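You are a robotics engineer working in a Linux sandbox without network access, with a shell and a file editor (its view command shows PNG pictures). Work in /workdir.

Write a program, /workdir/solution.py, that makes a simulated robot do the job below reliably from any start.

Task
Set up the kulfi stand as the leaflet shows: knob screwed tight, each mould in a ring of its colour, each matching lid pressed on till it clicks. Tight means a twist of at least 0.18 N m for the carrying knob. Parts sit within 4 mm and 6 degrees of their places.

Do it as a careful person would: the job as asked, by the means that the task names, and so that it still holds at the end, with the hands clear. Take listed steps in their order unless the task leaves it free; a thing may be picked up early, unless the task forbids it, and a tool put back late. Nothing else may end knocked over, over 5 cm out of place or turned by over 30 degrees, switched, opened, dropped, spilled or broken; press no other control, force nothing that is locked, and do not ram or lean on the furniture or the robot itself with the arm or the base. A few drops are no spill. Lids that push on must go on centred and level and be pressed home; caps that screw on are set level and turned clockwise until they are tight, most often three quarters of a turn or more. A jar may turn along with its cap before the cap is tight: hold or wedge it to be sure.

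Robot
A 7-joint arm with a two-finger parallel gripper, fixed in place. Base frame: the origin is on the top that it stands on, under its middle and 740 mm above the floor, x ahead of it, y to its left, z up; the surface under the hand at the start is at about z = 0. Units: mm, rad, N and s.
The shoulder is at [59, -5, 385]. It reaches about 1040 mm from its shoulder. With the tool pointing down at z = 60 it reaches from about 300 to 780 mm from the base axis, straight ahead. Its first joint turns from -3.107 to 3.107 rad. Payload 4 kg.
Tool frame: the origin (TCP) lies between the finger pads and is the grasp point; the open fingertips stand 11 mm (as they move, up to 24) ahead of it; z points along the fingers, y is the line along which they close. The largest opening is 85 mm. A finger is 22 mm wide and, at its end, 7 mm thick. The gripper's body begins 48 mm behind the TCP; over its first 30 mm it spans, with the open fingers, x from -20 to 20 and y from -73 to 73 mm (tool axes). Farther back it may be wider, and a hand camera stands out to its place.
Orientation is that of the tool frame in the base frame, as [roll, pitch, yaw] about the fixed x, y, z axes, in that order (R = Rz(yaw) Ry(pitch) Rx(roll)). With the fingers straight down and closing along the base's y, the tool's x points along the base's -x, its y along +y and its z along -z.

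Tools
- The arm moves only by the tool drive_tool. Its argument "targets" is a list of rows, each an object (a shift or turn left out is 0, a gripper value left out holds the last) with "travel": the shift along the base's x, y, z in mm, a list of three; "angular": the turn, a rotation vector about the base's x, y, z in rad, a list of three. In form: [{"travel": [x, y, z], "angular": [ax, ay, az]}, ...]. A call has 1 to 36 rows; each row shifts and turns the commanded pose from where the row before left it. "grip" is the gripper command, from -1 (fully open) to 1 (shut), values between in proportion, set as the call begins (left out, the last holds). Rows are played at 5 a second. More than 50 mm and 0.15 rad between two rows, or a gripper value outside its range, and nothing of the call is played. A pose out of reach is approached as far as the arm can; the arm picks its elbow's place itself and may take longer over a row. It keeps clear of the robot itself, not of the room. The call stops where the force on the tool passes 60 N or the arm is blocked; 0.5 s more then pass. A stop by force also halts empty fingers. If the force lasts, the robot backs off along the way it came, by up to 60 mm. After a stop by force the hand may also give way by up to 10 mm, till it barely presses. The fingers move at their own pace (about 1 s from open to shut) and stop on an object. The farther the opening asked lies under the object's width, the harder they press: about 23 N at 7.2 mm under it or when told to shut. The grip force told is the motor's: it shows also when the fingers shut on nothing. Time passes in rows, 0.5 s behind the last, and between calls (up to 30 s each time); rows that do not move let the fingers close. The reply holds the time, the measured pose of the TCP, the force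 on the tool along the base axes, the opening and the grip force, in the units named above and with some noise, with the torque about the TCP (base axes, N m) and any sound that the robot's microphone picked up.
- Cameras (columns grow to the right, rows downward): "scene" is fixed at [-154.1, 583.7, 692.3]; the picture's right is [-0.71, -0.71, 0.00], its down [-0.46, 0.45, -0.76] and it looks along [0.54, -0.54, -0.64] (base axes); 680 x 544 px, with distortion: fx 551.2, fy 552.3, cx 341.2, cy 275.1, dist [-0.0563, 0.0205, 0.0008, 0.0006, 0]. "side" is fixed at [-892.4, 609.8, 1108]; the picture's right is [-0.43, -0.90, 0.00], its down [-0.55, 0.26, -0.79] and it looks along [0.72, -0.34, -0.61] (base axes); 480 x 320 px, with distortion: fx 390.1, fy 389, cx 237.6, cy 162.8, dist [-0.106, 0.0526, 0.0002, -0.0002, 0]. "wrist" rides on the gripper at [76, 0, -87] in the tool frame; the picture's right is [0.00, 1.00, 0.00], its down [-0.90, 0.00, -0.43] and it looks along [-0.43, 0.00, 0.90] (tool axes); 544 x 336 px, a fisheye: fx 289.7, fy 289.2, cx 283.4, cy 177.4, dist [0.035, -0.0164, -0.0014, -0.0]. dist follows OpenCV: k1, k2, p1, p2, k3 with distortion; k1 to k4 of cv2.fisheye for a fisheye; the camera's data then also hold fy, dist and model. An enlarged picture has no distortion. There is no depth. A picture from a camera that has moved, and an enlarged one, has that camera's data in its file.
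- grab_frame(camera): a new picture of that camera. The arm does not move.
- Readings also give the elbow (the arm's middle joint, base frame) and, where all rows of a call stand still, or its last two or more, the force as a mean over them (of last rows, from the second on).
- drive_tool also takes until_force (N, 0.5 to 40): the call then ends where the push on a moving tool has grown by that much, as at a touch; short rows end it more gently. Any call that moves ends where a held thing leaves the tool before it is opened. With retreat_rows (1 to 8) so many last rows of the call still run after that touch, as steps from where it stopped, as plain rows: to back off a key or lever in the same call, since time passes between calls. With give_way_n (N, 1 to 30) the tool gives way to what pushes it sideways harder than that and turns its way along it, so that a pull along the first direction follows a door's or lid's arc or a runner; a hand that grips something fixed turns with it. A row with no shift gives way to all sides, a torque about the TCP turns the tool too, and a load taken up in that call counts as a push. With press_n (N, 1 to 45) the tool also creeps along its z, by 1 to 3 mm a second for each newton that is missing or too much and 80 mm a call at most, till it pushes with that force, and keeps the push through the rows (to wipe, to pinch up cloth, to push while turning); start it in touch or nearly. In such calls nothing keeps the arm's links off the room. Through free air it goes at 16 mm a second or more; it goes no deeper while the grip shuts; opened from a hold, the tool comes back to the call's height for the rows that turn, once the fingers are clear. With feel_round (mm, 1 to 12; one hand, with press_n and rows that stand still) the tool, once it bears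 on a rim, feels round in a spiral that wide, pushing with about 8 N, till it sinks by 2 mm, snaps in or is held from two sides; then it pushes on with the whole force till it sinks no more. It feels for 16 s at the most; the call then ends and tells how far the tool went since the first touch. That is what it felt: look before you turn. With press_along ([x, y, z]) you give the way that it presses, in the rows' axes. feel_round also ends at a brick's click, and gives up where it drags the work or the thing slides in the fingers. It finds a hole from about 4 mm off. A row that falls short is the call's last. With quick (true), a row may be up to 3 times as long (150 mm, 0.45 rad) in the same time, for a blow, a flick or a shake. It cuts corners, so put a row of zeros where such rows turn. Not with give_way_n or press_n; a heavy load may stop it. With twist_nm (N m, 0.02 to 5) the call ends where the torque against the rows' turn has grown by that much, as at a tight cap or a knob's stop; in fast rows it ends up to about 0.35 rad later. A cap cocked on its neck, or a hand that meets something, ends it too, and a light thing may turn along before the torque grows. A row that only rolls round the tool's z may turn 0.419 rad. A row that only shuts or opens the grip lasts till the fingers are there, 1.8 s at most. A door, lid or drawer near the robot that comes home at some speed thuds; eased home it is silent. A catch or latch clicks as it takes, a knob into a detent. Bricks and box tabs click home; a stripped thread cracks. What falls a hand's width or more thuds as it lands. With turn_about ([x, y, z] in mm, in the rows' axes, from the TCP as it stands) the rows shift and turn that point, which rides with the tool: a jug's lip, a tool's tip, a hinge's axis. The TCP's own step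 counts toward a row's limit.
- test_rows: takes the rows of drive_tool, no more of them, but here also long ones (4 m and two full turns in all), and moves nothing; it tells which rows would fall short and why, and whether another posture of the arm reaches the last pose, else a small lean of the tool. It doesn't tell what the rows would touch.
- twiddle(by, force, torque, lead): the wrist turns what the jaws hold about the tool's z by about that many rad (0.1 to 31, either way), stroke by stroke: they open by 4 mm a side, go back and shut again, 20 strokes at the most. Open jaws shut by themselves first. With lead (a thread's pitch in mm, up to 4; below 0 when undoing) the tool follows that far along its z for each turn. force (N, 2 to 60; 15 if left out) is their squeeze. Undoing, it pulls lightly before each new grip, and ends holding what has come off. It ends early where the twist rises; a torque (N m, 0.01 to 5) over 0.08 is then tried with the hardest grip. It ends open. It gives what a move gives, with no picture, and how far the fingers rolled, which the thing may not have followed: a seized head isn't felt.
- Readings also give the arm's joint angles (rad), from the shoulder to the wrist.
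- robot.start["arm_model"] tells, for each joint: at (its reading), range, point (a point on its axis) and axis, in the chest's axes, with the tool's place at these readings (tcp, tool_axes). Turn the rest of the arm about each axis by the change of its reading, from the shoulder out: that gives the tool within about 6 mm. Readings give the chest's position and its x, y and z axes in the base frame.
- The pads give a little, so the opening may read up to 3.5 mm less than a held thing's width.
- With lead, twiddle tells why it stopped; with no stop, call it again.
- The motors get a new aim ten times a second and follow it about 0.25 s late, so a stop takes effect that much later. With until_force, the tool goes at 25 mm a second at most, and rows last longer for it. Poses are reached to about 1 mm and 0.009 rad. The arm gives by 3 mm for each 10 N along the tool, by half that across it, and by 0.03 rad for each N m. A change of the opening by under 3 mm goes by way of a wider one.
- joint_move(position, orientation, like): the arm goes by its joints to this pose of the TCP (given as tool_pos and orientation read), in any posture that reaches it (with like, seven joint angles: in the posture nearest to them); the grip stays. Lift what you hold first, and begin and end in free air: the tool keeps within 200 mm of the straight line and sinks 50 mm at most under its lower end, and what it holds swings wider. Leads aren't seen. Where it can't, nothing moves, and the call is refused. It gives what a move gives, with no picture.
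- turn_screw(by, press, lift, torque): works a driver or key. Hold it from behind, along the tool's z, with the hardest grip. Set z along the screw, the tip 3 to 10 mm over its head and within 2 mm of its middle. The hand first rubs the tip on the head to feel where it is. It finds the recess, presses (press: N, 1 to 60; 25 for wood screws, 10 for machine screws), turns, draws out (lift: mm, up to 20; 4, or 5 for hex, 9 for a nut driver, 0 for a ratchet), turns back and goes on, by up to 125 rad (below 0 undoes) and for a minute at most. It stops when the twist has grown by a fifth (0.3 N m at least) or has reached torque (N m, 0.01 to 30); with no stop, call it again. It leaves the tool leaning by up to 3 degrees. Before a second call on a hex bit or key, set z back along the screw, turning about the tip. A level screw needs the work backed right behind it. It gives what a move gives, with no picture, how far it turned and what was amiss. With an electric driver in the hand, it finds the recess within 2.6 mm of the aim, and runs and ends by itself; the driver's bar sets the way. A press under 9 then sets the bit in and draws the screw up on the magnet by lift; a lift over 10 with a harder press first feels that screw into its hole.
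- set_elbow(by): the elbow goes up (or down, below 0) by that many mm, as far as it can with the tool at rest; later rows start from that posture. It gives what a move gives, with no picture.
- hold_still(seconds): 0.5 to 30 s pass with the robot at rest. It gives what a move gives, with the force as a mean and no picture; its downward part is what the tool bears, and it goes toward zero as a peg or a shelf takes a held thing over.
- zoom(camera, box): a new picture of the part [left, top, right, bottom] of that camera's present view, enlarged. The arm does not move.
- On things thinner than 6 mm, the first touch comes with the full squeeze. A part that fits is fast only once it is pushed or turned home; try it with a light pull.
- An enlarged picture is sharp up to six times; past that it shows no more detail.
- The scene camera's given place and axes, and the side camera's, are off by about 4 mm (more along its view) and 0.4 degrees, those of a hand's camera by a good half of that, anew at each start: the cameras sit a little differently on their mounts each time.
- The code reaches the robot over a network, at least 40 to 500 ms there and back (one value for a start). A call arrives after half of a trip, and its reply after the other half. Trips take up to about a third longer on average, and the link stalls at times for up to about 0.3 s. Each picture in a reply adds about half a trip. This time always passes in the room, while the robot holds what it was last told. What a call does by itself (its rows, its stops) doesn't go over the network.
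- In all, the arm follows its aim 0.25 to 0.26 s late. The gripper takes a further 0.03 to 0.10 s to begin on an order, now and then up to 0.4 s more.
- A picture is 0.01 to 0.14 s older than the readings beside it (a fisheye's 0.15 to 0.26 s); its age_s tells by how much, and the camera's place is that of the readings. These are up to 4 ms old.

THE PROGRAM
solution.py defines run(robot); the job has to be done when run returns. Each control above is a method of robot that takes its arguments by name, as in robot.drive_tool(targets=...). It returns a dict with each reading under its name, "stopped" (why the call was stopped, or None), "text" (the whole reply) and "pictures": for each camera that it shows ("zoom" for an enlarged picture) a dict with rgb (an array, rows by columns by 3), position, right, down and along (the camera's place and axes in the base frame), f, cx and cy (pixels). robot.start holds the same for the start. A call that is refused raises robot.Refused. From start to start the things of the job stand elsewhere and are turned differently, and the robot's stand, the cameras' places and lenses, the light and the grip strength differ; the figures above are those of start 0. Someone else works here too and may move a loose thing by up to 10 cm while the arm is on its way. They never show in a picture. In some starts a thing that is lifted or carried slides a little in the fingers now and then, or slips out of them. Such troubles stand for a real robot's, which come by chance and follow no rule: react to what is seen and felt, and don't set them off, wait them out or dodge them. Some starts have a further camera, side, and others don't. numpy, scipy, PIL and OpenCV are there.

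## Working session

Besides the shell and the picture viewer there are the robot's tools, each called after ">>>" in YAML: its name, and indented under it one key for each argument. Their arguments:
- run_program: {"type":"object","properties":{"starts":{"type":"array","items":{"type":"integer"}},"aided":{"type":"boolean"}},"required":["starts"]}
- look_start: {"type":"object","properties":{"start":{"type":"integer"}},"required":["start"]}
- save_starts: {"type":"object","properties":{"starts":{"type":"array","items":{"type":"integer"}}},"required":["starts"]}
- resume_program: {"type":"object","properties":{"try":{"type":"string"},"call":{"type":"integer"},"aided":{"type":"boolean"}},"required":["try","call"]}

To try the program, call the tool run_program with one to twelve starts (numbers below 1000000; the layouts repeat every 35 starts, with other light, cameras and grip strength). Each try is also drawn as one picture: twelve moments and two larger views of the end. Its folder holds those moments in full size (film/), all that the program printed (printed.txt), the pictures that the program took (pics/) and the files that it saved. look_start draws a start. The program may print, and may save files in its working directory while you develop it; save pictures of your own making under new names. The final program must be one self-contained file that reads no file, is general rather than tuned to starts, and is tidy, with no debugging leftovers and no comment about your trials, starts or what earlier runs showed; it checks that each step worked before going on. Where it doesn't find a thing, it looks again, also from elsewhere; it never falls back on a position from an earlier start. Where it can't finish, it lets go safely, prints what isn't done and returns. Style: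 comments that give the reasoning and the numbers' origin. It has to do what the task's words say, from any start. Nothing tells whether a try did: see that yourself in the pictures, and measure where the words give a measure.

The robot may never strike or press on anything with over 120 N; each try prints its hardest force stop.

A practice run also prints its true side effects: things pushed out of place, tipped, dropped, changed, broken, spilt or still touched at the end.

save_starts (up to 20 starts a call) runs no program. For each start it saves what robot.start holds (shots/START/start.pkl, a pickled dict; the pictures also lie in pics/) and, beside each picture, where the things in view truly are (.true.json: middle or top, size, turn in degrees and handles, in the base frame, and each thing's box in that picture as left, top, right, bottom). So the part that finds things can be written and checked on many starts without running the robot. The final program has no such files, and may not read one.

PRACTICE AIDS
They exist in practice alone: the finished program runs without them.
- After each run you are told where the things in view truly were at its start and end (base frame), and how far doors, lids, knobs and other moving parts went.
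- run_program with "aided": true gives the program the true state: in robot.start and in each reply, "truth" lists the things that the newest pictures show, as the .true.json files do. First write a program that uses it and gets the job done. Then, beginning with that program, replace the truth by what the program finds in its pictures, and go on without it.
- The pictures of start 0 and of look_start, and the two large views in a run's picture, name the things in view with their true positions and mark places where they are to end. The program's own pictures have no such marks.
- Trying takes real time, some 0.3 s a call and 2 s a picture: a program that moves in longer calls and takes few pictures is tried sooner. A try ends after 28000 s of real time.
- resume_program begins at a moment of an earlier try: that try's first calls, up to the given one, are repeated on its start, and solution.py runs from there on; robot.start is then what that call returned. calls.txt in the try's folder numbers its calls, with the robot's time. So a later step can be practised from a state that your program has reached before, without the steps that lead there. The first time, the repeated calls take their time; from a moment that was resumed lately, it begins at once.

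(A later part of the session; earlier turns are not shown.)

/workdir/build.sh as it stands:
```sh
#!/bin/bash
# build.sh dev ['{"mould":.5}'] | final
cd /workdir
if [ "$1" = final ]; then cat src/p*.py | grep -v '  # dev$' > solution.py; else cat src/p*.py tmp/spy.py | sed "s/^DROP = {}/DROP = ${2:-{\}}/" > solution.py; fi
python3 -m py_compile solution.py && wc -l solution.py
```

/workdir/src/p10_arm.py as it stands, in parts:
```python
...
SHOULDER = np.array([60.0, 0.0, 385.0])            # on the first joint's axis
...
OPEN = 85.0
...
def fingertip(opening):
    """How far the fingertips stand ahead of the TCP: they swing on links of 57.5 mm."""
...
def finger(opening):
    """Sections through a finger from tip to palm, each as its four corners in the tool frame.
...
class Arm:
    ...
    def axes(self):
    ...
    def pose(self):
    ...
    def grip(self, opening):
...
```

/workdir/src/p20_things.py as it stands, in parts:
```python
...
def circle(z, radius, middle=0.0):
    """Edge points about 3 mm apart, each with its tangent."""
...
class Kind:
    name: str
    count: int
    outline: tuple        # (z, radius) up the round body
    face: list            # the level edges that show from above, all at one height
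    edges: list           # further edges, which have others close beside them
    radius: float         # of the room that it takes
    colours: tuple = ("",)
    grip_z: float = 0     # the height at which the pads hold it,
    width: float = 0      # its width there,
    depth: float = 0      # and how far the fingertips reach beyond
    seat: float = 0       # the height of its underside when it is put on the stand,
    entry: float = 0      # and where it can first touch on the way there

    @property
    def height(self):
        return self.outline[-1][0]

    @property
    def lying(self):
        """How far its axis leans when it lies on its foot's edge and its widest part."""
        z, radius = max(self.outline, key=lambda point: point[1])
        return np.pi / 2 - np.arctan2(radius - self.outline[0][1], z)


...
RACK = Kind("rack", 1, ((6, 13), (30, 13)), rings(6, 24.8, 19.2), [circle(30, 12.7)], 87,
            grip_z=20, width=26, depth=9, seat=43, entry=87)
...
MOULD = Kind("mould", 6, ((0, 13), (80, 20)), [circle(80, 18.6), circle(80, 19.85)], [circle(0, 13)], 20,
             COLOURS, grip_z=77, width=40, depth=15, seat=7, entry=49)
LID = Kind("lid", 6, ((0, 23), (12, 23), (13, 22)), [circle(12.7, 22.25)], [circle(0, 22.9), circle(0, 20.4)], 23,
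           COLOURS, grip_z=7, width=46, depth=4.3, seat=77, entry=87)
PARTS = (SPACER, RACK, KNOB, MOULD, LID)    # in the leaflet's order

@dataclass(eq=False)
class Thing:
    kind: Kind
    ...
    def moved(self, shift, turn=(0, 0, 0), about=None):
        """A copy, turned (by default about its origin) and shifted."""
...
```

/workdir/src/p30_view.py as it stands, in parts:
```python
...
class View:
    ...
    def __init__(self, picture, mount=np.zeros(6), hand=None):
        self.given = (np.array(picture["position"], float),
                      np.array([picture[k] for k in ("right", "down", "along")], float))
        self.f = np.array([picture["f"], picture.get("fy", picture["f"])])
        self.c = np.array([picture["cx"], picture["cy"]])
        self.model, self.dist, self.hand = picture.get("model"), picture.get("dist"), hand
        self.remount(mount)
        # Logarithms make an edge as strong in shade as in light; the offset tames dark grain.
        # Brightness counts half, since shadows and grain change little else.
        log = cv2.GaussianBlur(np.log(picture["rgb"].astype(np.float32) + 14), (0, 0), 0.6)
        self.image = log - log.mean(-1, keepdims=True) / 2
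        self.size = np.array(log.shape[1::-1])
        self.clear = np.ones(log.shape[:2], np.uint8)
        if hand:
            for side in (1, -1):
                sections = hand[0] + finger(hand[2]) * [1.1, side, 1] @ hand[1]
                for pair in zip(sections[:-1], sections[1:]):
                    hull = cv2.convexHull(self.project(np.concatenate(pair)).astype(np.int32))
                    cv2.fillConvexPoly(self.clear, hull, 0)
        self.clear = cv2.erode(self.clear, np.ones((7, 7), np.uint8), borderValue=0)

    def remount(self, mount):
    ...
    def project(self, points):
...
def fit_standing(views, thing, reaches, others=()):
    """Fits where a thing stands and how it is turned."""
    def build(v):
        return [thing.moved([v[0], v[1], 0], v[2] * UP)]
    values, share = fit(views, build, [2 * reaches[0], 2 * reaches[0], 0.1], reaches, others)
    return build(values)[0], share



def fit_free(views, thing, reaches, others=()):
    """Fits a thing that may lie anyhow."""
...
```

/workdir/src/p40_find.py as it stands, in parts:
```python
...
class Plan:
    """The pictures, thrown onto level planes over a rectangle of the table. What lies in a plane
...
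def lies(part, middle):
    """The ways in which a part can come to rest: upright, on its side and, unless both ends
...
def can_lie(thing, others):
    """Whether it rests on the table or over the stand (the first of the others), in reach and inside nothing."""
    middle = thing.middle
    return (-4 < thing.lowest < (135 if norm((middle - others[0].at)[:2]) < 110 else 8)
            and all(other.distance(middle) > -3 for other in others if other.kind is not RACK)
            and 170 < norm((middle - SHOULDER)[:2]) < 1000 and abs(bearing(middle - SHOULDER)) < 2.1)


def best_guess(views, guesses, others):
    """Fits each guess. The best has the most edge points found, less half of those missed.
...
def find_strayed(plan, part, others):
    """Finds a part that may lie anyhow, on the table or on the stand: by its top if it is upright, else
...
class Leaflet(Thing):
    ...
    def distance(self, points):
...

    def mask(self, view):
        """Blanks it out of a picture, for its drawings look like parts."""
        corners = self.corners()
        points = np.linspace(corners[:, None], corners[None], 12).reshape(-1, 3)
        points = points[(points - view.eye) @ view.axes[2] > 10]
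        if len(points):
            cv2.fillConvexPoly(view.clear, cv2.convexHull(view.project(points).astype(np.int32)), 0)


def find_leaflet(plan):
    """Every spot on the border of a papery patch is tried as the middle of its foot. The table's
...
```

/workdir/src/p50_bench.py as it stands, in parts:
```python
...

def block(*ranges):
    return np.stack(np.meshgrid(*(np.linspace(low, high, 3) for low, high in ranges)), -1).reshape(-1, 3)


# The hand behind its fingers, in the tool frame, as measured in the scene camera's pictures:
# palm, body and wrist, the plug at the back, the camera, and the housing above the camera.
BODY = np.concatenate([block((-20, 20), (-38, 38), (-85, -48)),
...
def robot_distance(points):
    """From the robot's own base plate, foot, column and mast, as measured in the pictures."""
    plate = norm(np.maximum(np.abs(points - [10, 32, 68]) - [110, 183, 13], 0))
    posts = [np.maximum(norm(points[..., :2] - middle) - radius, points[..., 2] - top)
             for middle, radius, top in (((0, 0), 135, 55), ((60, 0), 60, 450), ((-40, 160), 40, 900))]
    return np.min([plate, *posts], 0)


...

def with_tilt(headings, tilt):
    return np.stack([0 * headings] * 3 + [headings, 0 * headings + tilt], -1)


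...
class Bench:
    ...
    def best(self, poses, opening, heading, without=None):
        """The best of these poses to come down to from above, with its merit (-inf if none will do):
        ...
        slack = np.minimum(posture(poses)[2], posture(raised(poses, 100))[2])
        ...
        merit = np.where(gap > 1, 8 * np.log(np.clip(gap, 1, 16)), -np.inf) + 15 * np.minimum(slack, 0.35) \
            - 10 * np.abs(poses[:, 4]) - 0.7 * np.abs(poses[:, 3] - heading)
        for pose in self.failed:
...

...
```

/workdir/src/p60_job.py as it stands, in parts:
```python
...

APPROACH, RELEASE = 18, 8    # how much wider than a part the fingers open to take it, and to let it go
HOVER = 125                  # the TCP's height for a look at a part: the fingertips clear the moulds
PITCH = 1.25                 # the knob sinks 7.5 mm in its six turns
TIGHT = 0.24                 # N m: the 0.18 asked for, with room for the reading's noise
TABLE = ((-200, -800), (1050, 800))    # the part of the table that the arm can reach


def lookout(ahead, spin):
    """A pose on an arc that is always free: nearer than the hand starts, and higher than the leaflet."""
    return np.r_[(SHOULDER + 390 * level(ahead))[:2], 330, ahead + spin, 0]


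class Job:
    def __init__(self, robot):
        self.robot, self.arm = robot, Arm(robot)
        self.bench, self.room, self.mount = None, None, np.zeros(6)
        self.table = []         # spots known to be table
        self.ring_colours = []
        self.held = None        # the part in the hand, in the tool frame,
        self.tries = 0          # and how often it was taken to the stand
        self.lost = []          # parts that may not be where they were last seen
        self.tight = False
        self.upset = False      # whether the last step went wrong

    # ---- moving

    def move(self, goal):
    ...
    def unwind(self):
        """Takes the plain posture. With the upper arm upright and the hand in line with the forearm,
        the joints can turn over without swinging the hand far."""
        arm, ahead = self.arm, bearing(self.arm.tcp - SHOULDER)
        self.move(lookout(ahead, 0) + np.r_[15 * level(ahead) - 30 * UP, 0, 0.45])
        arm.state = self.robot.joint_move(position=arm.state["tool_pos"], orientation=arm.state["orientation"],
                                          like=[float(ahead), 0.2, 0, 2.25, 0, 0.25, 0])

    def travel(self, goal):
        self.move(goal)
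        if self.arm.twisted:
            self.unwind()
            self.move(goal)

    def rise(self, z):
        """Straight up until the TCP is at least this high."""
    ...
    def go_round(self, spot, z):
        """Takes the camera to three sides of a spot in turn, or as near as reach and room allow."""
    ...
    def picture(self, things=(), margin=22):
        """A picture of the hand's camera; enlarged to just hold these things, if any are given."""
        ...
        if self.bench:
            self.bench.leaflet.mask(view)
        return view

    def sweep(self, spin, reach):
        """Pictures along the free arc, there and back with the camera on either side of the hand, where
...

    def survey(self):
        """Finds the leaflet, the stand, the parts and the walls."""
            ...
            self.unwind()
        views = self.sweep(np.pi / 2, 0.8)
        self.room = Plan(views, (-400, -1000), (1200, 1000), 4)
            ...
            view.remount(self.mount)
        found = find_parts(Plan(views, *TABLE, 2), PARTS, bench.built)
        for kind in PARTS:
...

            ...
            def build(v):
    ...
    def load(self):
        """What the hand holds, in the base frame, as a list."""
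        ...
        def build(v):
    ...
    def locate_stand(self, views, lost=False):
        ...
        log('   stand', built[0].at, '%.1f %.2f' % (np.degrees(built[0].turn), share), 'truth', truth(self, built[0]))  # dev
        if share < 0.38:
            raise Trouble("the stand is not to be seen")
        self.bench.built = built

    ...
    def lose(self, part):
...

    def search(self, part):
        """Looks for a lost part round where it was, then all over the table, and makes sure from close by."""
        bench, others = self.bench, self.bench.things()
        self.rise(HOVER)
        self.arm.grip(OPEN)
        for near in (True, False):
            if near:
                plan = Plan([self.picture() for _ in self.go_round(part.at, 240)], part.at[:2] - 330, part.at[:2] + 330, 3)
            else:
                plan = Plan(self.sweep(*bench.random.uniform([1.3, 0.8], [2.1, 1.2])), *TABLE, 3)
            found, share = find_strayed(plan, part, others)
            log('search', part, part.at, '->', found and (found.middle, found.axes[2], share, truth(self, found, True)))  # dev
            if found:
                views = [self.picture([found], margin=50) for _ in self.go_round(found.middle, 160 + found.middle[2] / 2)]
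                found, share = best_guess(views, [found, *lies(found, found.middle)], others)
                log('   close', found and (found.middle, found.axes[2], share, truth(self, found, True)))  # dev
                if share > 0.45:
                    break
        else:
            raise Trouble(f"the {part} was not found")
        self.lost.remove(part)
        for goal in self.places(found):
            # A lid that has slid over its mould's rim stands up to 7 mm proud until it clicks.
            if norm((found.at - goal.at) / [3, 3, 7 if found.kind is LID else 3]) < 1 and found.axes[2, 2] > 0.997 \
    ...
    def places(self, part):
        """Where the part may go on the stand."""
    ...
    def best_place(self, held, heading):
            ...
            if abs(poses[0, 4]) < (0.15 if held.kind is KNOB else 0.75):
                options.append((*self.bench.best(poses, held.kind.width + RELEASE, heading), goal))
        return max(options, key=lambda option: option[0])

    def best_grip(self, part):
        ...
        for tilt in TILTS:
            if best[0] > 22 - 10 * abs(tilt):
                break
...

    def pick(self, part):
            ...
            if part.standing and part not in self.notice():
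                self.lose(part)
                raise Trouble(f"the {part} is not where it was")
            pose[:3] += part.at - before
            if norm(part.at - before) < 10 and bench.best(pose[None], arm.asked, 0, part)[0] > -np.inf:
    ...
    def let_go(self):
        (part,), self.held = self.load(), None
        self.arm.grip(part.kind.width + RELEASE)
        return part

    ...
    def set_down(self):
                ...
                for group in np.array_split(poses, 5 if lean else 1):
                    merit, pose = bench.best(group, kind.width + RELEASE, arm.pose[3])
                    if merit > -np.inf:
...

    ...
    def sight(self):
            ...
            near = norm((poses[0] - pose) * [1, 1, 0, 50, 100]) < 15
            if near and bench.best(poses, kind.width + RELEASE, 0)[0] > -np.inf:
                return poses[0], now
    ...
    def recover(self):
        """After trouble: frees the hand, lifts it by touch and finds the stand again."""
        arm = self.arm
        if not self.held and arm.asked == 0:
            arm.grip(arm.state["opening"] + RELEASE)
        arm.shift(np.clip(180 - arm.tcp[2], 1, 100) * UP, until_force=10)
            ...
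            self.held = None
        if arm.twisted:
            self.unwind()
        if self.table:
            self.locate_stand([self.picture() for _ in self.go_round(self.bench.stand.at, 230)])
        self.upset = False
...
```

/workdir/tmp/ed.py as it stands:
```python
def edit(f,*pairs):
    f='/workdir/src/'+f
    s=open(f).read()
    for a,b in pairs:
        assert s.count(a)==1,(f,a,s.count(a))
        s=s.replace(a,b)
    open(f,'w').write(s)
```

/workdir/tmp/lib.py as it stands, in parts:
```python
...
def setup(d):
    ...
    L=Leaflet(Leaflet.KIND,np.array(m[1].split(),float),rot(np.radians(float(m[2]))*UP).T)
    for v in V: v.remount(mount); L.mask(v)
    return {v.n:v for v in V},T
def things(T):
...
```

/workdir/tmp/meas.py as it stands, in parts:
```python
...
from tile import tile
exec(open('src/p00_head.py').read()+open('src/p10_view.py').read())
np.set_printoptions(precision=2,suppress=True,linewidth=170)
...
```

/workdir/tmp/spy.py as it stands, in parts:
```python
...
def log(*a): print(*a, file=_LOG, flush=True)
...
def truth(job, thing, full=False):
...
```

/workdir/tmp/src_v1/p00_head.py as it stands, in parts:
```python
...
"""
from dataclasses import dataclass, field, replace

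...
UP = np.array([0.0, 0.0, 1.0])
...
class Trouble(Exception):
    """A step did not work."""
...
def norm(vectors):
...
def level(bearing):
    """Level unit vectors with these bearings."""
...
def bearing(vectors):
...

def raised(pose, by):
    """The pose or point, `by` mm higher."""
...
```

```bash
cd /workdir/tmp; cat > e1.py <<'E'
from ed import edit
edit('p20_things.py',
("""    entry: float = 0      # and where it can first touch on the way there
""","""    entry: float = 0      # and where it can first touch on the way there
    release: float = 8    # how much wider the fingers open to let it go
"""),
("COLOURS, grip_z=7, width=46, depth=4.3, seat=77, entry=87)","COLOURS, grip_z=7, width=46, depth=4.3, seat=77, entry=87, release=5)    # lids are only 16 mm apart"),
("""@dataclass(eq=False)
class Thing:""","""# The robot's own base plate (a box: middle, half sizes) and its foot, column and mast (posts:
# middle, radius, height), as measured in the pictures.
PLATE = np.array([10, 32, 68]), np.array([110, 183, 13])
POSTS = ((0, 0, 0), 135, 55), ((60, 0, 0), 60, 450), ((-40, 160, 0), 40, 900)


@dataclass(eq=False)
class Thing:"""))
edit('p00_head.py',("""def raised(""","""def block(*ranges):
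    \"\"\"27 points that span a box.\"\"\"
    return np.stack(np.meshgrid(*(np.linspace(low, high, 3) for low, high in ranges)), -1).reshape(-1, 3)


def raised("""))
edit('p30_view.py',
("""        self.clear = cv2.erode(self.clear, np.ones((7, 7), np.uint8), borderValue=0)
""","""        self.blank(PLATE[0] + PLATE[1] * block(*[(-1, 1)] * 3))
        for middle, radius, height in POSTS:
            self.blank(np.concatenate([circle(z, radius, middle)[::8, 0] for z in (0, height)]))
        self.clear = cv2.erode(self.clear, np.ones((7, 7), np.uint8), borderValue=0)

    def blank(self, corners):
        \"\"\"Marks the convex body with these corners as hiding the table.\"\"\"
        points = np.linspace(corners[:, None], corners[None], 12).reshape(-1, 3)
        points = points[(points - self.eye) @ self.axes[2] > 10]
        if len(points):
            cv2.fillConvexPoly(self.clear, cv2.convexHull(self.project(points).astype(np.int32)), 0)
"""),
("""        if hand:
            for side in (1, -1):
                sections = hand[0] + finger(hand[2]) * [1.1, side, 1] @ hand[1]
                for pair in zip(sections[:-1], sections[1:]):
                    hull = cv2.convexHull(self.project(np.concatenate(pair)).astype(np.int32))
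                    cv2.fillConvexPoly(self.clear, hull, 0)
""","""        if hand:
            for side in (1, -1):
                sections = hand[0] + finger(hand[2]) * [1.1, side, 1] @ hand[1]
                for pair in zip(sections[:-1], sections[1:]):
                    self.blank(np.concatenate(pair))
"""),
("""    return build(values)[0], share



def fit_free""","""    return build(values)[0], share


def fit_free"""))
edit('p40_find.py',
("""

    def mask(self, view):
        \"\"\"Blanks it out of a picture, for its drawings look like parts.\"\"\"
        corners = self.corners()
        points = np.linspace(corners[:, None], corners[None], 12).reshape(-1, 3)
        points = points[(points - view.eye) @ view.axes[2] > 10]
        if len(points):
            cv2.fillConvexPoly(view.clear, cv2.convexHull(view.project(points).astype(np.int32)), 0)
""","\n"))
edit('p50_bench.py',
("""def block(*ranges):
    return np.stack(np.meshgrid(*(np.linspace(low, high, 3) for low, high in ranges)), -1).reshape(-1, 3)


""",""),
("""    \"\"\"From the robot's own base plate, foot, column and mast, as measured in the pictures.\"\"\"
    plate = norm(np.maximum(np.abs(points - [10, 32, 68]) - [110, 183, 13], 0))
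    posts = [np.maximum(norm(points[..., :2] - middle) - radius, points[..., 2] - top)
             for middle, radius, top in (((0, 0), 135, 55), ((60, 0), 60, 450), ((-40, 160), 40, 900))]
""","""    \"\"\"From the robot's own base.\"\"\"
    plate = norm(np.maximum(np.abs(points - PLATE[0]) - PLATE[1], 0))
    posts = [np.maximum(norm((points - middle)[..., :2]) - radius, points[..., 2] - height)
             for middle, radius, height in POSTS]
"""),
("""            - 10 * np.abs(poses[:, 4]) - 0.7""","""            - tilt_cost(poses[:, 4]) - 0.7"""),
("""def with_tilt(""","""def tilt_cost(tilt):
    \"\"\"A strong tilt may flip the wrist over, and lets a part swing in the fingers.\"\"\"
    return 10 * abs(tilt) + 25 * tilt ** 2


def with_tilt("""))
edit('p60_job.py',
("""APPROACH, RELEASE = 18, 8    # how much wider than a part the fingers open to take it, and to let it go
HOVER = 125                  # the TCP's height for a look at a part: the fingertips clear the moulds
PITCH = 1.25                 # the knob sinks 7.5 mm in its six turns
TIGHT = 0.24                 # N m: the 0.18 asked for, with room for the reading's noise
""","""APPROACH = 18    # how much wider than a part the fingers open to take it
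HOVER = 125      # the TCP's height for a look at a part: the fingertips clear the moulds
PITCH = 1.25     # the knob sinks 7.5 mm in its six turns
TIGHT = 0.24     # N m: the 0.18 asked for, with room for the reading's noise
"""),
("""    \"\"\"A pose on an arc that is always free: nearer than the hand starts, and higher than the leaflet.\"\"\"
""","""    \"\"\"A pose on an arc that is always free: nearer than the hand starts, higher than the leaflet,
    and ending short of the robot's mast.\"\"\"
    ahead = np.clip(ahead, -1.7, 1.7)
"""),
("""        self.upset = False      # whether the last step went wrong
""","""        self.upset = False      # whether the last step went wrong
        self.stand_lost = False
"""),
("""        the joints can turn over without swinging the hand far.\"\"\"
        arm, ahead = self.arm, bearing(self.arm.tcp - SHOULDER)
        self.move(lookout(ahead, 0) + np.r_[15 * level(ahead) - 30 * UP, 0, 0.45])
        arm.state = self.robot.joint_move(position=arm.state["tool_pos"], orientation=arm.state["orientation"],
                                          like=[float(ahead), 0.2, 0, 2.25, 0, 0.25, 0])

    def travel(self, goal):
        self.move(goal)
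        if self.arm.twisted:
            self.unwind()
            self.move(goal)
""","""        the joints can turn over without swinging the hand far. The robot does this only with an
        empty hand. Returns whether the hand has moved.\"\"\"
        arm, ahead = self.arm, float(np.clip(bearing(self.arm.tcp - SHOULDER), -0.9, 0.9))
        if self.held or not arm.twisted:
            return False
        self.move(lookout(ahead, 0) + np.r_[15 * level(ahead) - 30 * UP, 0, 0.45])
        with suppress(self.robot.Refused):    # the twisted posture serves too, only less well
            arm.state = self.robot.joint_move(position=arm.state["tool_pos"], orientation=arm.state["orientation"],
                                              like=[ahead, 0.2, 0, 2.25, 0, 0.25, 0])
        return True

    def travel(self, goal):
        self.move(goal)
        if self.unwind():
            self.move(goal)
"""),
("""            self.bench.leaflet.mask(view)
        return view""","""            view.blank(self.bench.leaflet.corners())    # its drawings look like parts
        return view"""),
("""        if self.arm.twisted:
            self.unwind()
        views = self.sweep""","""        self.unwind()
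        views = self.sweep"""),
("            leaflet.mask(view)\n","            view.blank(leaflet.corners())\n"),
("""        if share < 0.38:
            raise""","""        self.stand_lost = share < 0.38
        if self.stand_lost:
            raise"""),
("part.at[:2] + 330, 3)","part.at[:2] + 330, 2)"),
("*TABLE, 3)","*TABLE, 2)"),
("held.kind.width + RELEASE, heading","held.kind.width + held.kind.release, heading"),
("best[0] > 22 - 10 * abs(tilt)","best[0] > 22 - tilt_cost(tilt)"),
("""        self.lose(part)
        above = raised(pose, max(2 * part.middle[2] - part.lowest + 8 + fingertip(arm.asked) - pose[2], 15))
""","""        if not part.standing:
            self.lose(part)    # should the grip fail, it may have rolled
        above = raised(pose, max(2 * part.middle[2] - part.lowest + 8 + fingertip(arm.asked) - pose[2], 15))
"""),
("""        self.lost.remove(part)
        bench.failed.pop()
""","""        (bench.loose if part.standing else self.lost).remove(part)
        bench.failed.pop()
"""),
("part.kind.width + RELEASE)\n        return part","part.kind.width + part.kind.release)\n        return part"),
("group, kind.width + RELEASE","group, kind.width + kind.release"),
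("poses, kind.width + RELEASE, 0","poses, kind.width + kind.release, 0"),
("""arm.state["opening"] + RELEASE)""","""arm.state["opening"] + 8)"""),
("""        if arm.twisted:
            self.unwind()
        if self.table:
""","""        self.unwind()
        if self.table and self.stand_lost:
"""),
("lifts it by touch and finds the stand again","lifts it by touch and, if need be, finds the stand again"))
edit('p00_head.py',("from dataclasses","from contextlib import suppress\nfrom dataclasses"))
E
python3 e1.py; sed -i 's/L.mask(v)/v.blank(L.corners())/' lib.py a3.py; grep -n RELEASE ../src/*.py; python3 a6.py | cut -c1-300; python3 a3.py 020_start{0,10,13,16,22,3,32,8} 021_start{10,34}
```

```text
     stained [-60. 367.  36.] 0.54 | [-62. 365.  28.] 0.46 | [-76. 359.  15.] 0.37 | [-76. 359.  15.] 0.36 | [-76. 359.  15.] 0.35 | [-76. 359.  15.] 0.34 | [-76. 359.  15.] 0.32 | [176. 155.  15.] 0.32 |
     guesses [-63. 365.  27.] [0. 0. 1.] 0.83 200 | [-63. 365.  27.] [0. 0. 1.] 0.83 200 | [-63. 365.  27.] [0. 0. 1.] 0.83 200 | [172. 167.  24.] [-0.1  1.   0.2] 0.56 43 | [170. 166.  20.] [-0.3 -0.9  0.3] 0.50 29 |
021_start10 knob true [-63. 365.  29.] -> (array([-63.48, 365.42,  26.68]), array([0.02, 0.01, 1.  ])) 0.832089552238806 1.8s
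     stained [-148. -396.   15.] 0.42 | [-148. -396.   15.] 0.40 | [230. 192.  28.] 0.36 | [-132. -386.   15.] 0.32 | [-148. -396.   15.] 0.28 | [-92. 370.  28.] 0.27 | [-92. 370.  28.] 0.25 | [-132. -386.   15.] 0.24 |
     guesses [230. 192.  28.] [ 0.1 -0.1 -1. ] 0.40 37 | [-146. -401.   17.] [-0.8 -0.6 -0. ] 0.74 28 | [231. 194.  23.] [-1.   0.   0.1] 0.38 27 | [-135. -387.   19.] [-0.5 -0.9  0. ] 0.58 21 |
021_start10 knob true [-63. 365.  29.] -> (array([230.33, 192.09,  27.63]), array([ 0.12, -0.08, -0.99])) 0.4027777777777778 8.0s
     guesses [291. 169.  13.] [0. 0. 1.] 0.75 1048 | [218. 248.  12.] [-0.  0.  1.] 0.40 138 | [323. 272.  10.] [0. 0. 1.] 0.38 96 | [396. 193.  12.] [-0.  0.  1.] 0.35 31 | [ 609. -221.   13.] [-0.1  0.1  1. ] 0.27 -12 |
021_start16 rack true [291. 169.  15.] -> (array([291.16, 169.46,  12.85]), array([0.  , 0.01, 1.  ])) 0.7516457211250748 1.7s
020_start0 FALSE white spacer [ 79.6  390.35   0.  ] 0.30 [-0.16 -0.03  0.12] 2 dist 437
020_start0 FALSE pink mould [ 91.36 473.28   0.  ] 0.44 [-0.51  0.52  0.21] 1 dist 496
020_start0 14 [(0.46, 2, 'mould', 1, 384), (0.49, 3, 'mould', 0, 384), (0.5, 3, 'mould', 0, 250)] [(0.46, 2, 'mould', 1, 384)] 384
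020_start10 14 [(0.48, 3, 'mould', 1, 446), (0.58, 3, 'mould', 0, 252), (0.59, 3, 'mould', 0, 324)] [] 446
020_start13 FALSE green lid [-92.63 333.8    0.  ] 0.33 [ 0.69 -0.22 -0.15] 1 dist 594
020_start13 14 [(0.37, 3, 'mould', 2, 230), (0.39, 3, 'mould', 1, 193), (0.41, 2, 'mould', 0, 465)] [(0.41, 2, 'mould', 0, 465)] 465
020_start16 FALSE black knob [107.2  670.85   0.  ] 0.38 [-0.3  -0.06  0.17] 1 dist 797
020_start16 14 [(0.51, 3, 'mould', 1, 210), (0.6, 3, 'mould', 0, 155), (0.61, 3, 'mould', 1, 254)] [] 366
020_start22 FALSE white spacer [132.27 260.7    0.  ] 0.43 [ 0.01 -0.04  0.12] 2 dist 506
020_start22 FALSE pale lid [ 856.2  -119.54    0.  ] 0.59 [0.02 0.02 0.01] 1 dist 355
020_start22 14 [(0.58, 2, 'mould', 3, 421), (0.59, 6, 'lid', 1, 233), (0.61, 3, 'mould', 1, 168)] [(0.65, 2, 'mould', 1, 289), (0.58, 2, 'mould', 3, 421)] 421
020_start3 FALSE yellow lid [-77.78 397.74   0.  ] 0.69 [-0.92  0.13 -0.22] 1 dist 656
020_start3 FALSE yellow lid [-31.71 356.19   0.  ] 0.63 [-0.4   0.06 -0.5 ] 1 dist 595
020_start3 FALSE yellow mould [ 41.32 270.45   0.  ] 0.73 [-0.66  0.12 -0.62] 1 dist 482
020_start3 FALSE black knob [152.2  263.83   0.  ] 0.41 [-0.56 -0.33  0.47] 1 dist 419
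020_start3 FALSE black knob [155.19 307.55   0.  ] 0.40 [-0.49 -0.4   0.54] 1 dist 458
020_start3 FALSE pink mould [134.87 392.58   0.  ] 0.45 [-0.62  0.66  0.14] 1 dist 544
020_start3 14 [(0.61, 3, 'mould', 2, 373), (0.62, 3, 'mould', 1, 189), (0.62, 3, 'mould', 1, 239)] [] 419
020_start32 14 [(0.54, 3, 'mould', 0, 218), (0.54, 3, 'mould', 1, 219), (0.62, 3, 'mould', 1, 326)] [] 488
020_start8 FALSE black knob [ 74.14 248.98   0.  ] 0.45 [-1.03 -0.35  0.56] 1 dist 439
020_start8 FALSE black knob [ 42.77 674.48   0.  ] 0.40 [-0.28  0.01  0.14] 1 dist 806
020_start8 14 [(0.52, 3, 'mould', 0, 224), (0.53, 3, 'mould', 1, 153), (0.55, 3, 'mould', 0, 142)] [] 412
021_start10 14 [(0.51, 3, 'mould', 2, 446), (0.59, 3, 'mould', 0, 252), (0.59, 3, 'mould', 0, 324)] [] 446
021_start34 FALSE yellow lid [231.21 319.01   0.  ] 0.64 [-0.62  0.13 -0.45] 1 dist 585
021_start34 FALSE yellow mould [225.35 204.15   0.  ] 0.56 [-0.65  0.12 -0.46] 1 dist 472
021_start34 FALSE white spacer [306.25 156.87   0.  ] 0.30 [-0.25 -0.08  0.17] 1 dist 420
021_start34 14 [(0.42, 3, 'mould', 0, 145), (0.46, 2, 'mould', 2, 311), (0.46, 5, 'lid', 3, 330)] [(0.46, 2, 'mould', 2, 311)] 334
```

```bash
cd /workdir/tmp; cat > e2.py <<'E'
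from ed import edit
edit('p40_find.py',
("""    \"\"\"Whether it rests on the table or over the stand (the first of the others), in reach and inside nothing.\"\"\"
    middle = thing.middle
    return (-4 < thing.lowest < (135 if norm((middle - others[0].at)[:2]) < 110 else 8)
            and all(other.distance(middle) > -3 for other in others if other.kind is not RACK)
""","""    \"\"\"Whether it rests on the table or over the stand (the first of the others), in reach, and
    inside nothing that it does not fit on.\"\"\"
    middle = thing.middle
    over_stand = norm((middle - others[0].at)[:2]) < 110

    def fits_on(other):
        return (over_stand and thing.axes[2, 2] > 0.97 and norm((middle - other.at)[:2]) < 6
                and (other.kind is MOULD if thing.kind is LID else thing.kind is not MOULD))

    return (-4 < thing.lowest < (135 if over_stand else 8)
            and all(other.kind is RACK or other.distance(middle) > 3 or fits_on(other) for other in others)
"""))
s=open('/workdir/src/p60_job.py').read()
a=s.index("    def sweep("); b=s.index("    def survey(")
s=s[:a]+'''    def sweep(self):
        """Pictures along the free arc, there and back with the camera on either side of the hand,
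        where its wide angle spans the table."""
        side, views = self.side(), []
        there = side * np.linspace(0.8, -0.8, 5)
        for offsets, spin in ((there, side), ((there[1:] + there[:-1])[::-1] / 2, -side)):
            for offset in offsets:
                self.travel(lookout(self.aim + offset, spin * np.pi / 2))
                views.append(self.picture())
        return views

'''+s[b:]
a=s.index("    def search("); b=s.index("        for goal in self.places(found):")
s=s[:a]+'''    def search(self, part):
        """Looks for a lost part round where it was, each further time at another spot of the table,
        and makes sure from close by."""
        bench, others = self.bench, self.bench.things()
        spots = [SHOULDER * [1, 1, 0] + far * level(self.aim + offset) for far, offset in SEARCH_SPOTS]
        spots = [part.at, *sorted(spots, key=lambda spot: norm(spot - part.at))]
        spot = spots[self.searches % len(spots)]
        self.searches += 1
        self.rise(HOVER)
        self.arm.grip(OPEN)
        views = [self.picture() for _ in self.go_round(spot, 240)]
        found, share = find_strayed(Plan(views, spot[:2] - 330, spot[:2] + 330, 2), part, others)
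        log('search', part, spot, '->', found and (found.middle, found.axes[2], share, truth(self, found, True)))  # dev
        if found:
            views = [self.picture([found], margin=50) for _ in self.go_round(found.middle, 160 + found.middle[2] / 2)]
            found, share = best_guess(views, [found, *lies(found, found.middle)], others)
            log('   close', found and (found.middle, found.axes[2], share, truth(self, found, True)))  # dev
        if share < 0.48:
            raise Trouble(f"the {part} is not near {spot[:2].round()}")
        self.lost.remove(part)
        self.searches = 0
'''+s[b:]
open('/workdir/src/p60_job.py','w').write(s)
edit('p60_job.py',
("self.sweep(np.pi / 2, 0.8)","self.sweep()"),
("""TABLE = ((-200, -800), (1050, 800))    # the part of the table that the arm can reach
""","""TABLE = ((-200, -800), (1050, 800))    # the part of the table that the arm can reach
# Distances and bearings of spots that cover it, each for 300 mm round.
SEARCH_SPOTS = ((330, 0), (330, -1.1), (330, 1.1), (680, -0.3), (680, 0.3), (680, -0.9), (680, 0.9))
"""),
("""        self.bench, self.room, self.mount = None, None, np.zeros(6)
""","""        self.bench, self.room, self.mount = None, None, np.zeros(6)
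        scene = robot.start["pictures"]["scene"]    # the fixed camera is aimed at the middle of the work
        self.aim = bearing(scene["position"] - scene["along"] * scene["position"][2] / scene["along"][2] - SHOULDER)
"""),
("""        self.lost = []          # parts that may not be where they were last seen
""","""        self.lost = []          # parts that may not be where they were last seen,
        self.searches = 0       # and how often the first of them was looked for
"""))
E
python3 e2.py; cd ..; ./build.sh dev; python3 - <<'E'
import pickle
s=pickle.load(open('/workdir/shots/0/start.pkl','rb')); print({k:type(v) for k,v in s['pictures']['scene'].items()})
E
```

```text
1705 solution.py
{'position': <class 'numpy.ndarray'>, 'right': <class 'numpy.ndarray'>, 'down': <class 'numpy.ndarray'>, 'along': <class 'numpy.ndarray'>, 'f': <class 'float'>, 'cx': <class 'float'>, 'cy': <class 'float'>, 'fy': <class 'float'>, 'dist': <class 'numpy.ndarray'>, 'model': <class 'str'>, 'age_s': <class 'float'>, 'rgb': <class 'numpy.ndarray'>}
```

>>> run_program:
  starts: [10,13,16,34,0,32]
  aided: true

```text
start 10: the program ran to its end; ended at 137 s after 82 calls; force stops 0; side effects: none; picture: runs/024_start10/film.png
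truly, at the start (base frame, mm): kulfi stand middle [217.0, 184.0, 44.0], turned -1.0 degrees; spacer tube middle [374.0, 323.0, 18.0], turned -38.0 degrees; ring rack middle [-9.0, 262.0, 15.0], turned 0.0 degrees; kulfi mould middle [541.0, 164.0, 40.0], turned -156.0 degrees; kulfi mould middle [366.0, 196.0, 40.0], turned -155.0 degrees; kulfi mould middle [470.0, 441.0, 40.0], turned 179.0 degrees; kulfi mould middle [406.0, 396.0, 40.0], turned 57.0 degrees; kulfi mould middle [537.0, 496.0, 40.0], turned 101.0 degrees; kulfi mould middle [467.0, 221.0, 40.0], turned -60.0 degrees; carrying knob middle [22.0, 383.0, 29.0], turned 174.0 degrees; mould lid middle [489.0, 322.0, 7.0], turned 87.0 degrees; mould lid middle [241.0, 356.0, 7.0], turned 98.0 degrees; mould lid middle [378.0, 117.0, 7.0], turned 22.0 degrees; mould lid middle [490.0, -50.0, 7.0], turned 115.0 degrees; mould lid middle [302.0, 51.0, 7.0], turned -174.0 degrees; mould lid middle [465.0, 73.0, 7.0], turned -4.0 degrees
truly, at the end (base frame, mm): kulfi stand middle [213.0, 182.0, 44.0], turned -1.0 degrees; spacer tube middle [213.0, 183.0, 25.0], turned -58.0 degrees; ring rack middle [225.0, 192.0, 123.0], turned -64.0 degrees; kulfi mould middle [541.0, 164.0, 40.0], turned -156.0 degrees; kulfi mould middle [366.0, 196.0, 40.0], turned -155.0 degrees; kulfi mould middle [470.0, 441.0, 40.0], turned 179.0 degrees; kulfi mould middle [406.0, 396.0, 40.0], turned 57.0 degrees; kulfi mould middle [537.0, 496.0, 40.0], turned 101.0 degrees; kulfi mould middle [467.0, 221.0, 40.0], turned -60.0 degrees; carrying knob middle [22.0, 383.0, 29.0], turned 174.0 degrees; mould lid middle [489.0, 322.0, 7.0], turned 87.0 degrees; mould lid middle [241.0, 356.0, 7.0], turned 98.0 degrees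; mould lid middle [378.0, 117.0, 7.0], turned 22.0 degrees; mould lid middle [490.0, -50.0, 7.0], turned 115.0 degrees; mould lid middle [302.0, 51.0, 7.0], turned -174.0 degrees; mould lid middle [465.0, 73.0, 7.0], turned -4.0 degrees
the rack is not to be made out in the hand; looking again
   at call 61
the rack is not to be made out in the hand; looking again
   at call 64
the rack is not to be made out in the hand; looking again
   at call 67
there is no room to set the rack down; looking again
   at call 68
there is no room to set the rack down; looking again
   at call 69
there is no room to set the rack down; looking again
   at call 70
there is no room to set the rack down; looking again
   at call 71
there is no room to set the rack down; looking again
   at call 72
there is no room to set the rack down; looking again
   at call 73
there is no room to set the rack down; looking again
   at call 74
there is no room to set the rack down; looking again
   at call 75
there is no room to set the rack down; looking again
   at call 76
there is no room to set the rack down; looking again
   at call 77
there is no room to set the rack down; looking again
   at call 78
there is no room to set the rack down; looking again
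   at call 79
not done: rack, knob, mould, mould, mould, mould, mould, mould, lid, lid, lid, lid, lid, lid, tightening the knob

start 13: the program ran to its end; ended at 690 s after 374 calls; force stops 0; side effects: none; picture: runs/024_start13/film.png
truly, at the start (base frame, mm): kulfi stand middle [345.0, -69.0, 44.0], turned -35.0 degrees; spacer tube middle [154.0, -141.0, 18.0], turned 170.0 degrees; ring rack middle [248.0, 175.0, 15.0], turned 16.0 degrees; kulfi mould middle [810.0, -43.0, 40.0], turned 114.0 degrees; kulfi mould middle [374.0, -453.0, 40.0], turned 165.0 degrees; kulfi mould middle [450.0, 94.0, 40.0], turned 140.0 degrees; kulfi mould middle [204.0, -252.0, 40.0], turned -36.0 degrees; kulfi mould middle [571.0, -58.0, 40.0], turned -112.0 degrees; kulfi mould middle [617.0, -112.0, 40.0], turned -28.0 degrees; carrying knob middle [537.0, -163.0, 29.0], turned -158.0 degrees; mould lid middle [717.0, -51.0, 7.0], turned -40.0 degrees; mould lid middle [539.0, -256.0, 7.0], turned -78.0 degrees; mould lid middle [644.0, -212.0, 7.0], turned 169.0 degrees; mould lid middle [469.0, -377.0, 7.0], turned -59.0 degrees; mould lid middle [418.0, -204.0, 7.0], turned -36.0 degrees; mould lid middle [316.0, -290.0, 7.0], turned -112.0 degrees
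truly, at the end (base frame, mm): kulfi stand middle [345.0, -69.0, 44.0], turned -34.0 degrees; spacer tube middle [344.0, -68.0, 25.0], turned 168.0 degrees; ring rack middle [344.0, -69.0, 58.0], turned 25.0 degrees; kulfi mould middle [401.0, -41.0, 47.0], turned 3.0 degrees; kulfi mould middle [339.0, -129.0, 47.0], turned -165.0 degrees; kulfi mould middle [395.0, -104.0, 47.0], turned 108.0 degrees; kulfi mould middle [287.0, -95.0, 47.0], turned -31.0 degrees; kulfi mould middle [350.0, -6.0, 47.0], turned -54.0 degrees; kulfi mould middle [293.0, -33.0, 47.0], turned -92.0 degrees; carrying knob middle [344.0, -68.0, 101.0], turned -174.0 degrees; mould lid middle [401.0, -41.0, 84.0], turned -172.0 degrees; mould lid middle [339.0, -129.0, 84.0], turned -178.0 degrees; mould lid middle [293.0, -33.0, 84.0], turned 76.0 degrees; mould lid middle [287.0, -95.0, 84.0], turned 99.0 degrees; mould lid middle [350.0, -6.0, 84.0], turned -52.0 degrees; mould lid middle [395.0, -104.0, 84.0], turned -44.0 degrees
the yellow lid is not between the fingers; looking again
   at call 257
the stand is set up

start 16: the program ran to its end; ended at 753 s after 386 calls; force stops 0; side effects: none; picture: runs/024_start16/film.png
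truly, at the start (base frame, mm): kulfi stand middle [475.0, -37.0, 44.0], turned -44.0 degrees; spacer tube middle [467.0, 122.0, 18.0], turned -49.0 degrees; ring rack middle [276.0, 106.0, 15.0], turned -16.0 degrees; kulfi mould middle [628.0, -9.0, 40.0], turned 136.0 degrees; kulfi mould middle [362.0, -214.0, 40.0], turned -38.0 degrees; kulfi mould middle [778.0, 26.0, 40.0], turned 41.0 degrees; kulfi mould middle [838.0, -87.0, 40.0], turned -82.0 degrees; kulfi mould middle [729.0, -33.0, 40.0], turned -87.0 degrees; kulfi mould middle [657.0, -89.0, 40.0], turned 89.0 degrees; carrying knob middle [577.0, 37.0, 29.0], turned -46.0 degrees; mould lid middle [482.0, -235.0, 7.0], turned -152.0 degrees; mould lid middle [412.0, -323.0, 7.0], turned -82.0 degrees; mould lid middle [583.0, -262.0, 7.0], turned -14.0 degrees; mould lid middle [682.0, -294.0, 7.0], turned 61.0 degrees; mould lid middle [558.0, -168.0, 7.0], turned -31.0 degrees; mould lid middle [736.0, -157.0, 7.0], turned -142.0 degrees
truly, at the end (base frame, mm): kulfi stand middle [472.0, -38.0, 44.0], turned -44.0 degrees; spacer tube middle [471.0, -38.0, 25.0], turned -48.0 degrees; ring rack middle [472.0, -38.0, 58.0], turned -45.0 degrees; kulfi mould middle [427.0, 6.0, 47.0], turned 122.0 degrees; kulfi mould middle [411.0, -54.0, 47.0], turned -41.0 degrees; kulfi mould middle [456.0, -97.0, 47.0], turned -5.0 degrees; kulfi mould middle [516.0, -80.0, 47.0], turned -108.0 degrees; kulfi mould middle [530.0, -21.0, 47.0], turned -124.0 degrees; kulfi mould middle [487.0, 23.0, 47.0], turned 146.0 degrees; carrying knob middle [472.0, -38.0, 101.0], turned -73.0 degrees; mould lid middle [427.0, 6.0, 84.0], turned -174.0 degrees; mould lid middle [411.0, -54.0, 84.0], turned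 35.0 degrees; mould lid middle [456.0, -97.0, 84.0], turned -76.0 degrees; mould lid middle [516.0, -80.0, 84.0], turned -104.0 degrees; mould lid middle [530.0, -21.0, 84.0], turned -30.0 degrees; mould lid middle [487.0, 23.0, 84.0], turned -156.0 degrees
the stand is set up

start 34: the program ran to its end; ended at 685 s after 410 calls; force stops 0; side effects: none; picture: runs/024_start34/film.png
truly, at the start (base frame, mm): kulfi stand middle [293.0, -263.0, 44.0], turned -91.0 degrees; spacer tube middle [449.0, -213.0, 18.0], turned 58.0 degrees; ring rack middle [295.0, -3.0, 15.0], turned -56.0 degrees; kulfi mould middle [377.0, -572.0, 40.0], turned -145.0 degrees; kulfi mould middle [339.0, -483.0, 40.0], turned -18.0 degrees; kulfi mould middle [201.0, -517.0, 40.0], turned -69.0 degrees; kulfi mould middle [471.0, -321.0, 40.0], turned -158.0 degrees; kulfi mould middle [449.0, -531.0, 40.0], turned -39.0 degrees; kulfi mould middle [321.0, -405.0, 40.0], turned 176.0 degrees; carrying knob middle [215.0, -421.0, 29.0], turned -81.0 degrees; mould lid middle [40.0, -339.0, 7.0], turned -71.0 degrees; mould lid middle [115.0, -449.0, 7.0], turned 66.0 degrees; mould lid middle [270.0, -488.0, 7.0], turned -84.0 degrees; mould lid middle [296.0, -598.0, 7.0], turned 25.0 degrees; mould lid middle [558.0, -466.0, 7.0], turned -126.0 degrees; mould lid middle [85.0, -231.0, 7.0], turned 166.0 degrees
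truly, at the end (base frame, mm): kulfi stand middle [290.0, -263.0, 44.0], turned -91.0 degrees; spacer tube middle [290.0, -262.0, 25.0], turned 59.0 degrees; ring rack middle [290.0, -263.0, 58.0], turned -32.0 degrees; kulfi mould middle [342.0, -295.0, 47.0], turned 122.0 degrees; kulfi mould middle [344.0, -234.0, 47.0], turned -20.0 degrees; kulfi mould middle [289.0, -324.0, 47.0], turned -16.0 degrees; kulfi mould middle [237.0, -230.0, 47.0], turned 150.0 degrees; kulfi mould middle [235.0, -292.0, 47.0], turned -36.0 degrees; kulfi mould middle [292.0, -200.0, 47.0], turned -168.0 degrees; carrying knob middle [290.0, -263.0, 101.0], turned -98.0 degrees; mould lid middle [342.0, -295.0, 84.0], turned -99.0 degrees; mould lid middle [235.0, -292.0, 84.0], turned 149.0 degrees; mould lid middle [292.0, -200.0, 84.0], turned -89.0 degrees; mould lid middle [237.0, -230.0, 84.0], turned 161.0 degrees; mould lid middle [344.0, -234.0, 84.0], turned 173.0 degrees; mould lid middle [289.0, -324.0, 84.0], turned 142.0 degrees
the stand is not to be seen; looking again
   at call 20
the white spacer is not between the fingers; looking again
   at call 55
the stand is set up

start 0: the program ran to its end; ended at 727 s after 386 calls; force stops 0; side effects: none; picture: runs/024_start0/film.png
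truly, at the start (base frame, mm): kulfi stand middle [361.0, 56.0, 44.0], turned -45.0 degrees; spacer tube middle [523.0, 41.0, 18.0], turned 34.0 degrees; ring rack middle [166.0, 212.0, 15.0], turned -24.0 degrees; kulfi mould middle [363.0, -128.0, 40.0], turned 169.0 degrees; kulfi mould middle [611.0, 68.0, 40.0], turned -64.0 degrees; kulfi mould middle [677.0, 148.0, 40.0], turned -36.0 degrees; kulfi mould middle [742.0, 112.0, 40.0], turned -164.0 degrees; kulfi mould middle [723.0, -75.0, 40.0], turned 180.0 degrees; kulfi mould middle [589.0, -16.0, 40.0], turned -132.0 degrees; carrying knob middle [315.0, 351.0, 29.0], turned 73.0 degrees; mould lid middle [450.0, -54.0, 7.0], turned -62.0 degrees; mould lid middle [517.0, -104.0, 7.0], turned 72.0 degrees; mould lid middle [564.0, -180.0, 7.0], turned 92.0 degrees; mould lid middle [373.0, -276.0, 7.0], turned -172.0 degrees; mould lid middle [202.0, -25.0, 7.0], turned 175.0 degrees; mould lid middle [455.0, 192.0, 7.0], turned -15.0 degrees
truly, at the end (base frame, mm): kulfi stand middle [359.0, 55.0, 44.0], turned -43.0 degrees; spacer tube middle [359.0, 55.0, 25.0], turned 34.0 degrees; ring rack middle [359.0, 56.0, 58.0], turned -45.0 degrees; kulfi mould middle [404.0, 12.0, 50.0], turned 164.0 degrees; kulfi mould middle [418.0, 72.0, 47.0], turned -59.0 degrees; kulfi mould middle [344.0, -5.0, 47.0], turned -8.0 degrees; kulfi mould middle [745.0, 59.0, 17.0], turned 178.0 degrees; kulfi mould middle [300.0, 39.0, 47.0], turned 38.0 degrees; kulfi mould middle [374.0, 116.0, 47.0], turned -84.0 degrees; carrying knob middle [359.0, 55.0, 101.0], turned 60.0 degrees; mould lid middle [450.0, -54.0, 7.0], turned -62.0 degrees; mould lid middle [517.0, -104.0, 7.0], turned 72.0 degrees;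 mould lid middle [564.0, -180.0, 7.0], turned 92.0 degrees; mould lid middle [373.0, -276.0, 7.0], turned -172.0 degrees; mould lid middle [202.0, -25.0, 7.0], turned 175.0 degrees; mould lid middle [455.0, 192.0, 7.0], turned -15.0 degrees
stopped in row 7: the held thing left the tool; the commanded pose is now the measured one; looking again
   at call 221
the green mould was dropped
the green mould is not near [657. 112.]; looking again
   at call 235
the green mould is not near [707. 208.]; looking again
   at call 249
the green mould is not near [390.   4.]; looking again
   at call 264
the green mould is not near [ 712. -194.]; looking again
   at call 278
the green mould is not near [477. 537.]; looking again
   at call 286
the green mould is not near [206. 296.]; looking again
   at call 294
the green mould is not near [ 213. -292.]; looking again
   at call 303
the green mould is not near [ 489. -528.]; looking again
   at call 311
the green mould is not near [657. 112.]; looking again
   at call 325
there is no room to grip the green mould; looking again
   at call 356
there is no room to grip the green mould; looking again
   at call 358
there is no room to grip the green mould; looking again
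   at call 360
there is no room to grip the green mould; looking again
   at call 362
there is no room to grip the green mould; looking again
   at call 364
there is no room to grip the green mould; looking again
   at call 366
there is no room to grip the green mould; looking again
   at call 368
there is no room to grip the green mould; looking again
   at call 370
there is no room to grip the green mould; looking again
   at call 372
there is no room to grip the green mould; looking again
   at call 374
there is no room to grip the green mould; looking again
   at call 376
there is no room to grip the green mould; looking again
   at call 378
there is no room to grip the green mould; looking again
   at call 380
there is no room to grip the green mould; looking again
   at call 382
there is no room to grip the green mould; looking again
   at call 384
not done: mould, lid, lid, lid, lid, lid, lid

start 32: the program ran to its end; ended at 1038 s after 602 calls; force stops 0; side effects: none; picture: runs/024_start32/film.png
truly, at the start (base frame, mm): kulfi stand middle [311.0, -92.0, 44.0], turned -35.0 degrees; spacer tube middle [710.0, -89.0, 18.0], turned 14.0 degrees; ring rack middle [228.0, 229.0, 15.0], turned 53.0 degrees; kulfi mould middle [777.0, 55.0, 40.0], turned 134.0 degrees; kulfi mould middle [635.0, -129.0, 40.0], turned -90.0 degrees; kulfi mould middle [392.0, 57.0, 40.0], turned -22.0 degrees; kulfi mould middle [476.0, 52.0, 40.0], turned -48.0 degrees; kulfi mould middle [761.0, -163.0, 40.0], turned -30.0 degrees; kulfi mould middle [515.0, -12.0, 40.0], turned 12.0 degrees; carrying knob middle [433.0, 112.0, 29.0], turned -33.0 degrees; mould lid middle [516.0, -161.0, 7.0], turned -3.0 degrees; mould lid middle [398.0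, -420.0, 7.0], turned 112.0 degrees; mould lid middle [601.0, 4.0, 7.0], turned -140.0 degrees; mould lid middle [417.0, -233.0, 7.0], turned -105.0 degrees; mould lid middle [537.0, -336.0, 7.0], turned -158.0 degrees; mould lid middle [614.0, -256.0, 7.0], turned -66.0 degrees
truly, at the end (base frame, mm): kulfi stand middle [312.0, -92.0, 44.0], turned -35.0 degrees; spacer tube middle [312.0, -91.0, 25.0], turned 17.0 degrees; ring rack middle [312.0, -91.0, 58.0], turned 85.0 degrees; kulfi mould middle [318.0, -30.0, 47.0], turned 151.0 degrees; kulfi mould middle [362.0, -127.0, 47.0], turned -124.0 degrees; kulfi mould middle [368.0, -65.0, 47.0], turned 25.0 degrees; kulfi mould middle [308.0, -154.0, 47.0], turned -106.0 degrees; kulfi mould middle [262.0, -55.0, 47.0], turned 140.0 degrees; kulfi mould middle [256.0, -118.0, 47.0], turned 72.0 degrees; carrying knob middle [312.0, -91.0, 101.0], turned -49.0 degrees; mould lid middle [318.0, -30.0, 84.0], turned 32.0 degrees; mould lid middle [261.0, -56.0, 85.0], turned 20.0 degrees; mould lid middle [368.0, -65.0, 84.0], turned -48.0 degrees; mould lid middle [308.0, -154.0, 84.0], turned -171.0 degrees; mould lid middle [362.0, -127.0, 84.0], turned 103.0 degrees; mould lid middle [614.0, -256.0, 7.0], turned -66.0 degrees
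the yellow lid did not go home; looking again
   at call 372
there is no room to press the yellow lid; looking again
   at call 387
there is no room to press the yellow lid; looking again
   at call 403
there is no room to press the yellow lid; looking again
   at call 423
there is no room to press the yellow lid; looking again
   at call 443
there is no room to press the yellow lid; looking again
   at call 460
there is no room to press the yellow lid; looking again
   at call 477
there is no room to press the yellow lid; looking again
   at call 493
there is no room to press the yellow lid; looking again
   at call 510
there is no room to press the yellow lid; looking again
   at call 527
there is no room to press the yellow lid; looking again
   at call 544
there is no room to press the yellow lid; looking again
   at call 564
there is no room to press the yellow lid; looking again
   at call 584
there is no room to press the yellow lid; looking again
   at call 601
not done: lid, lid
```

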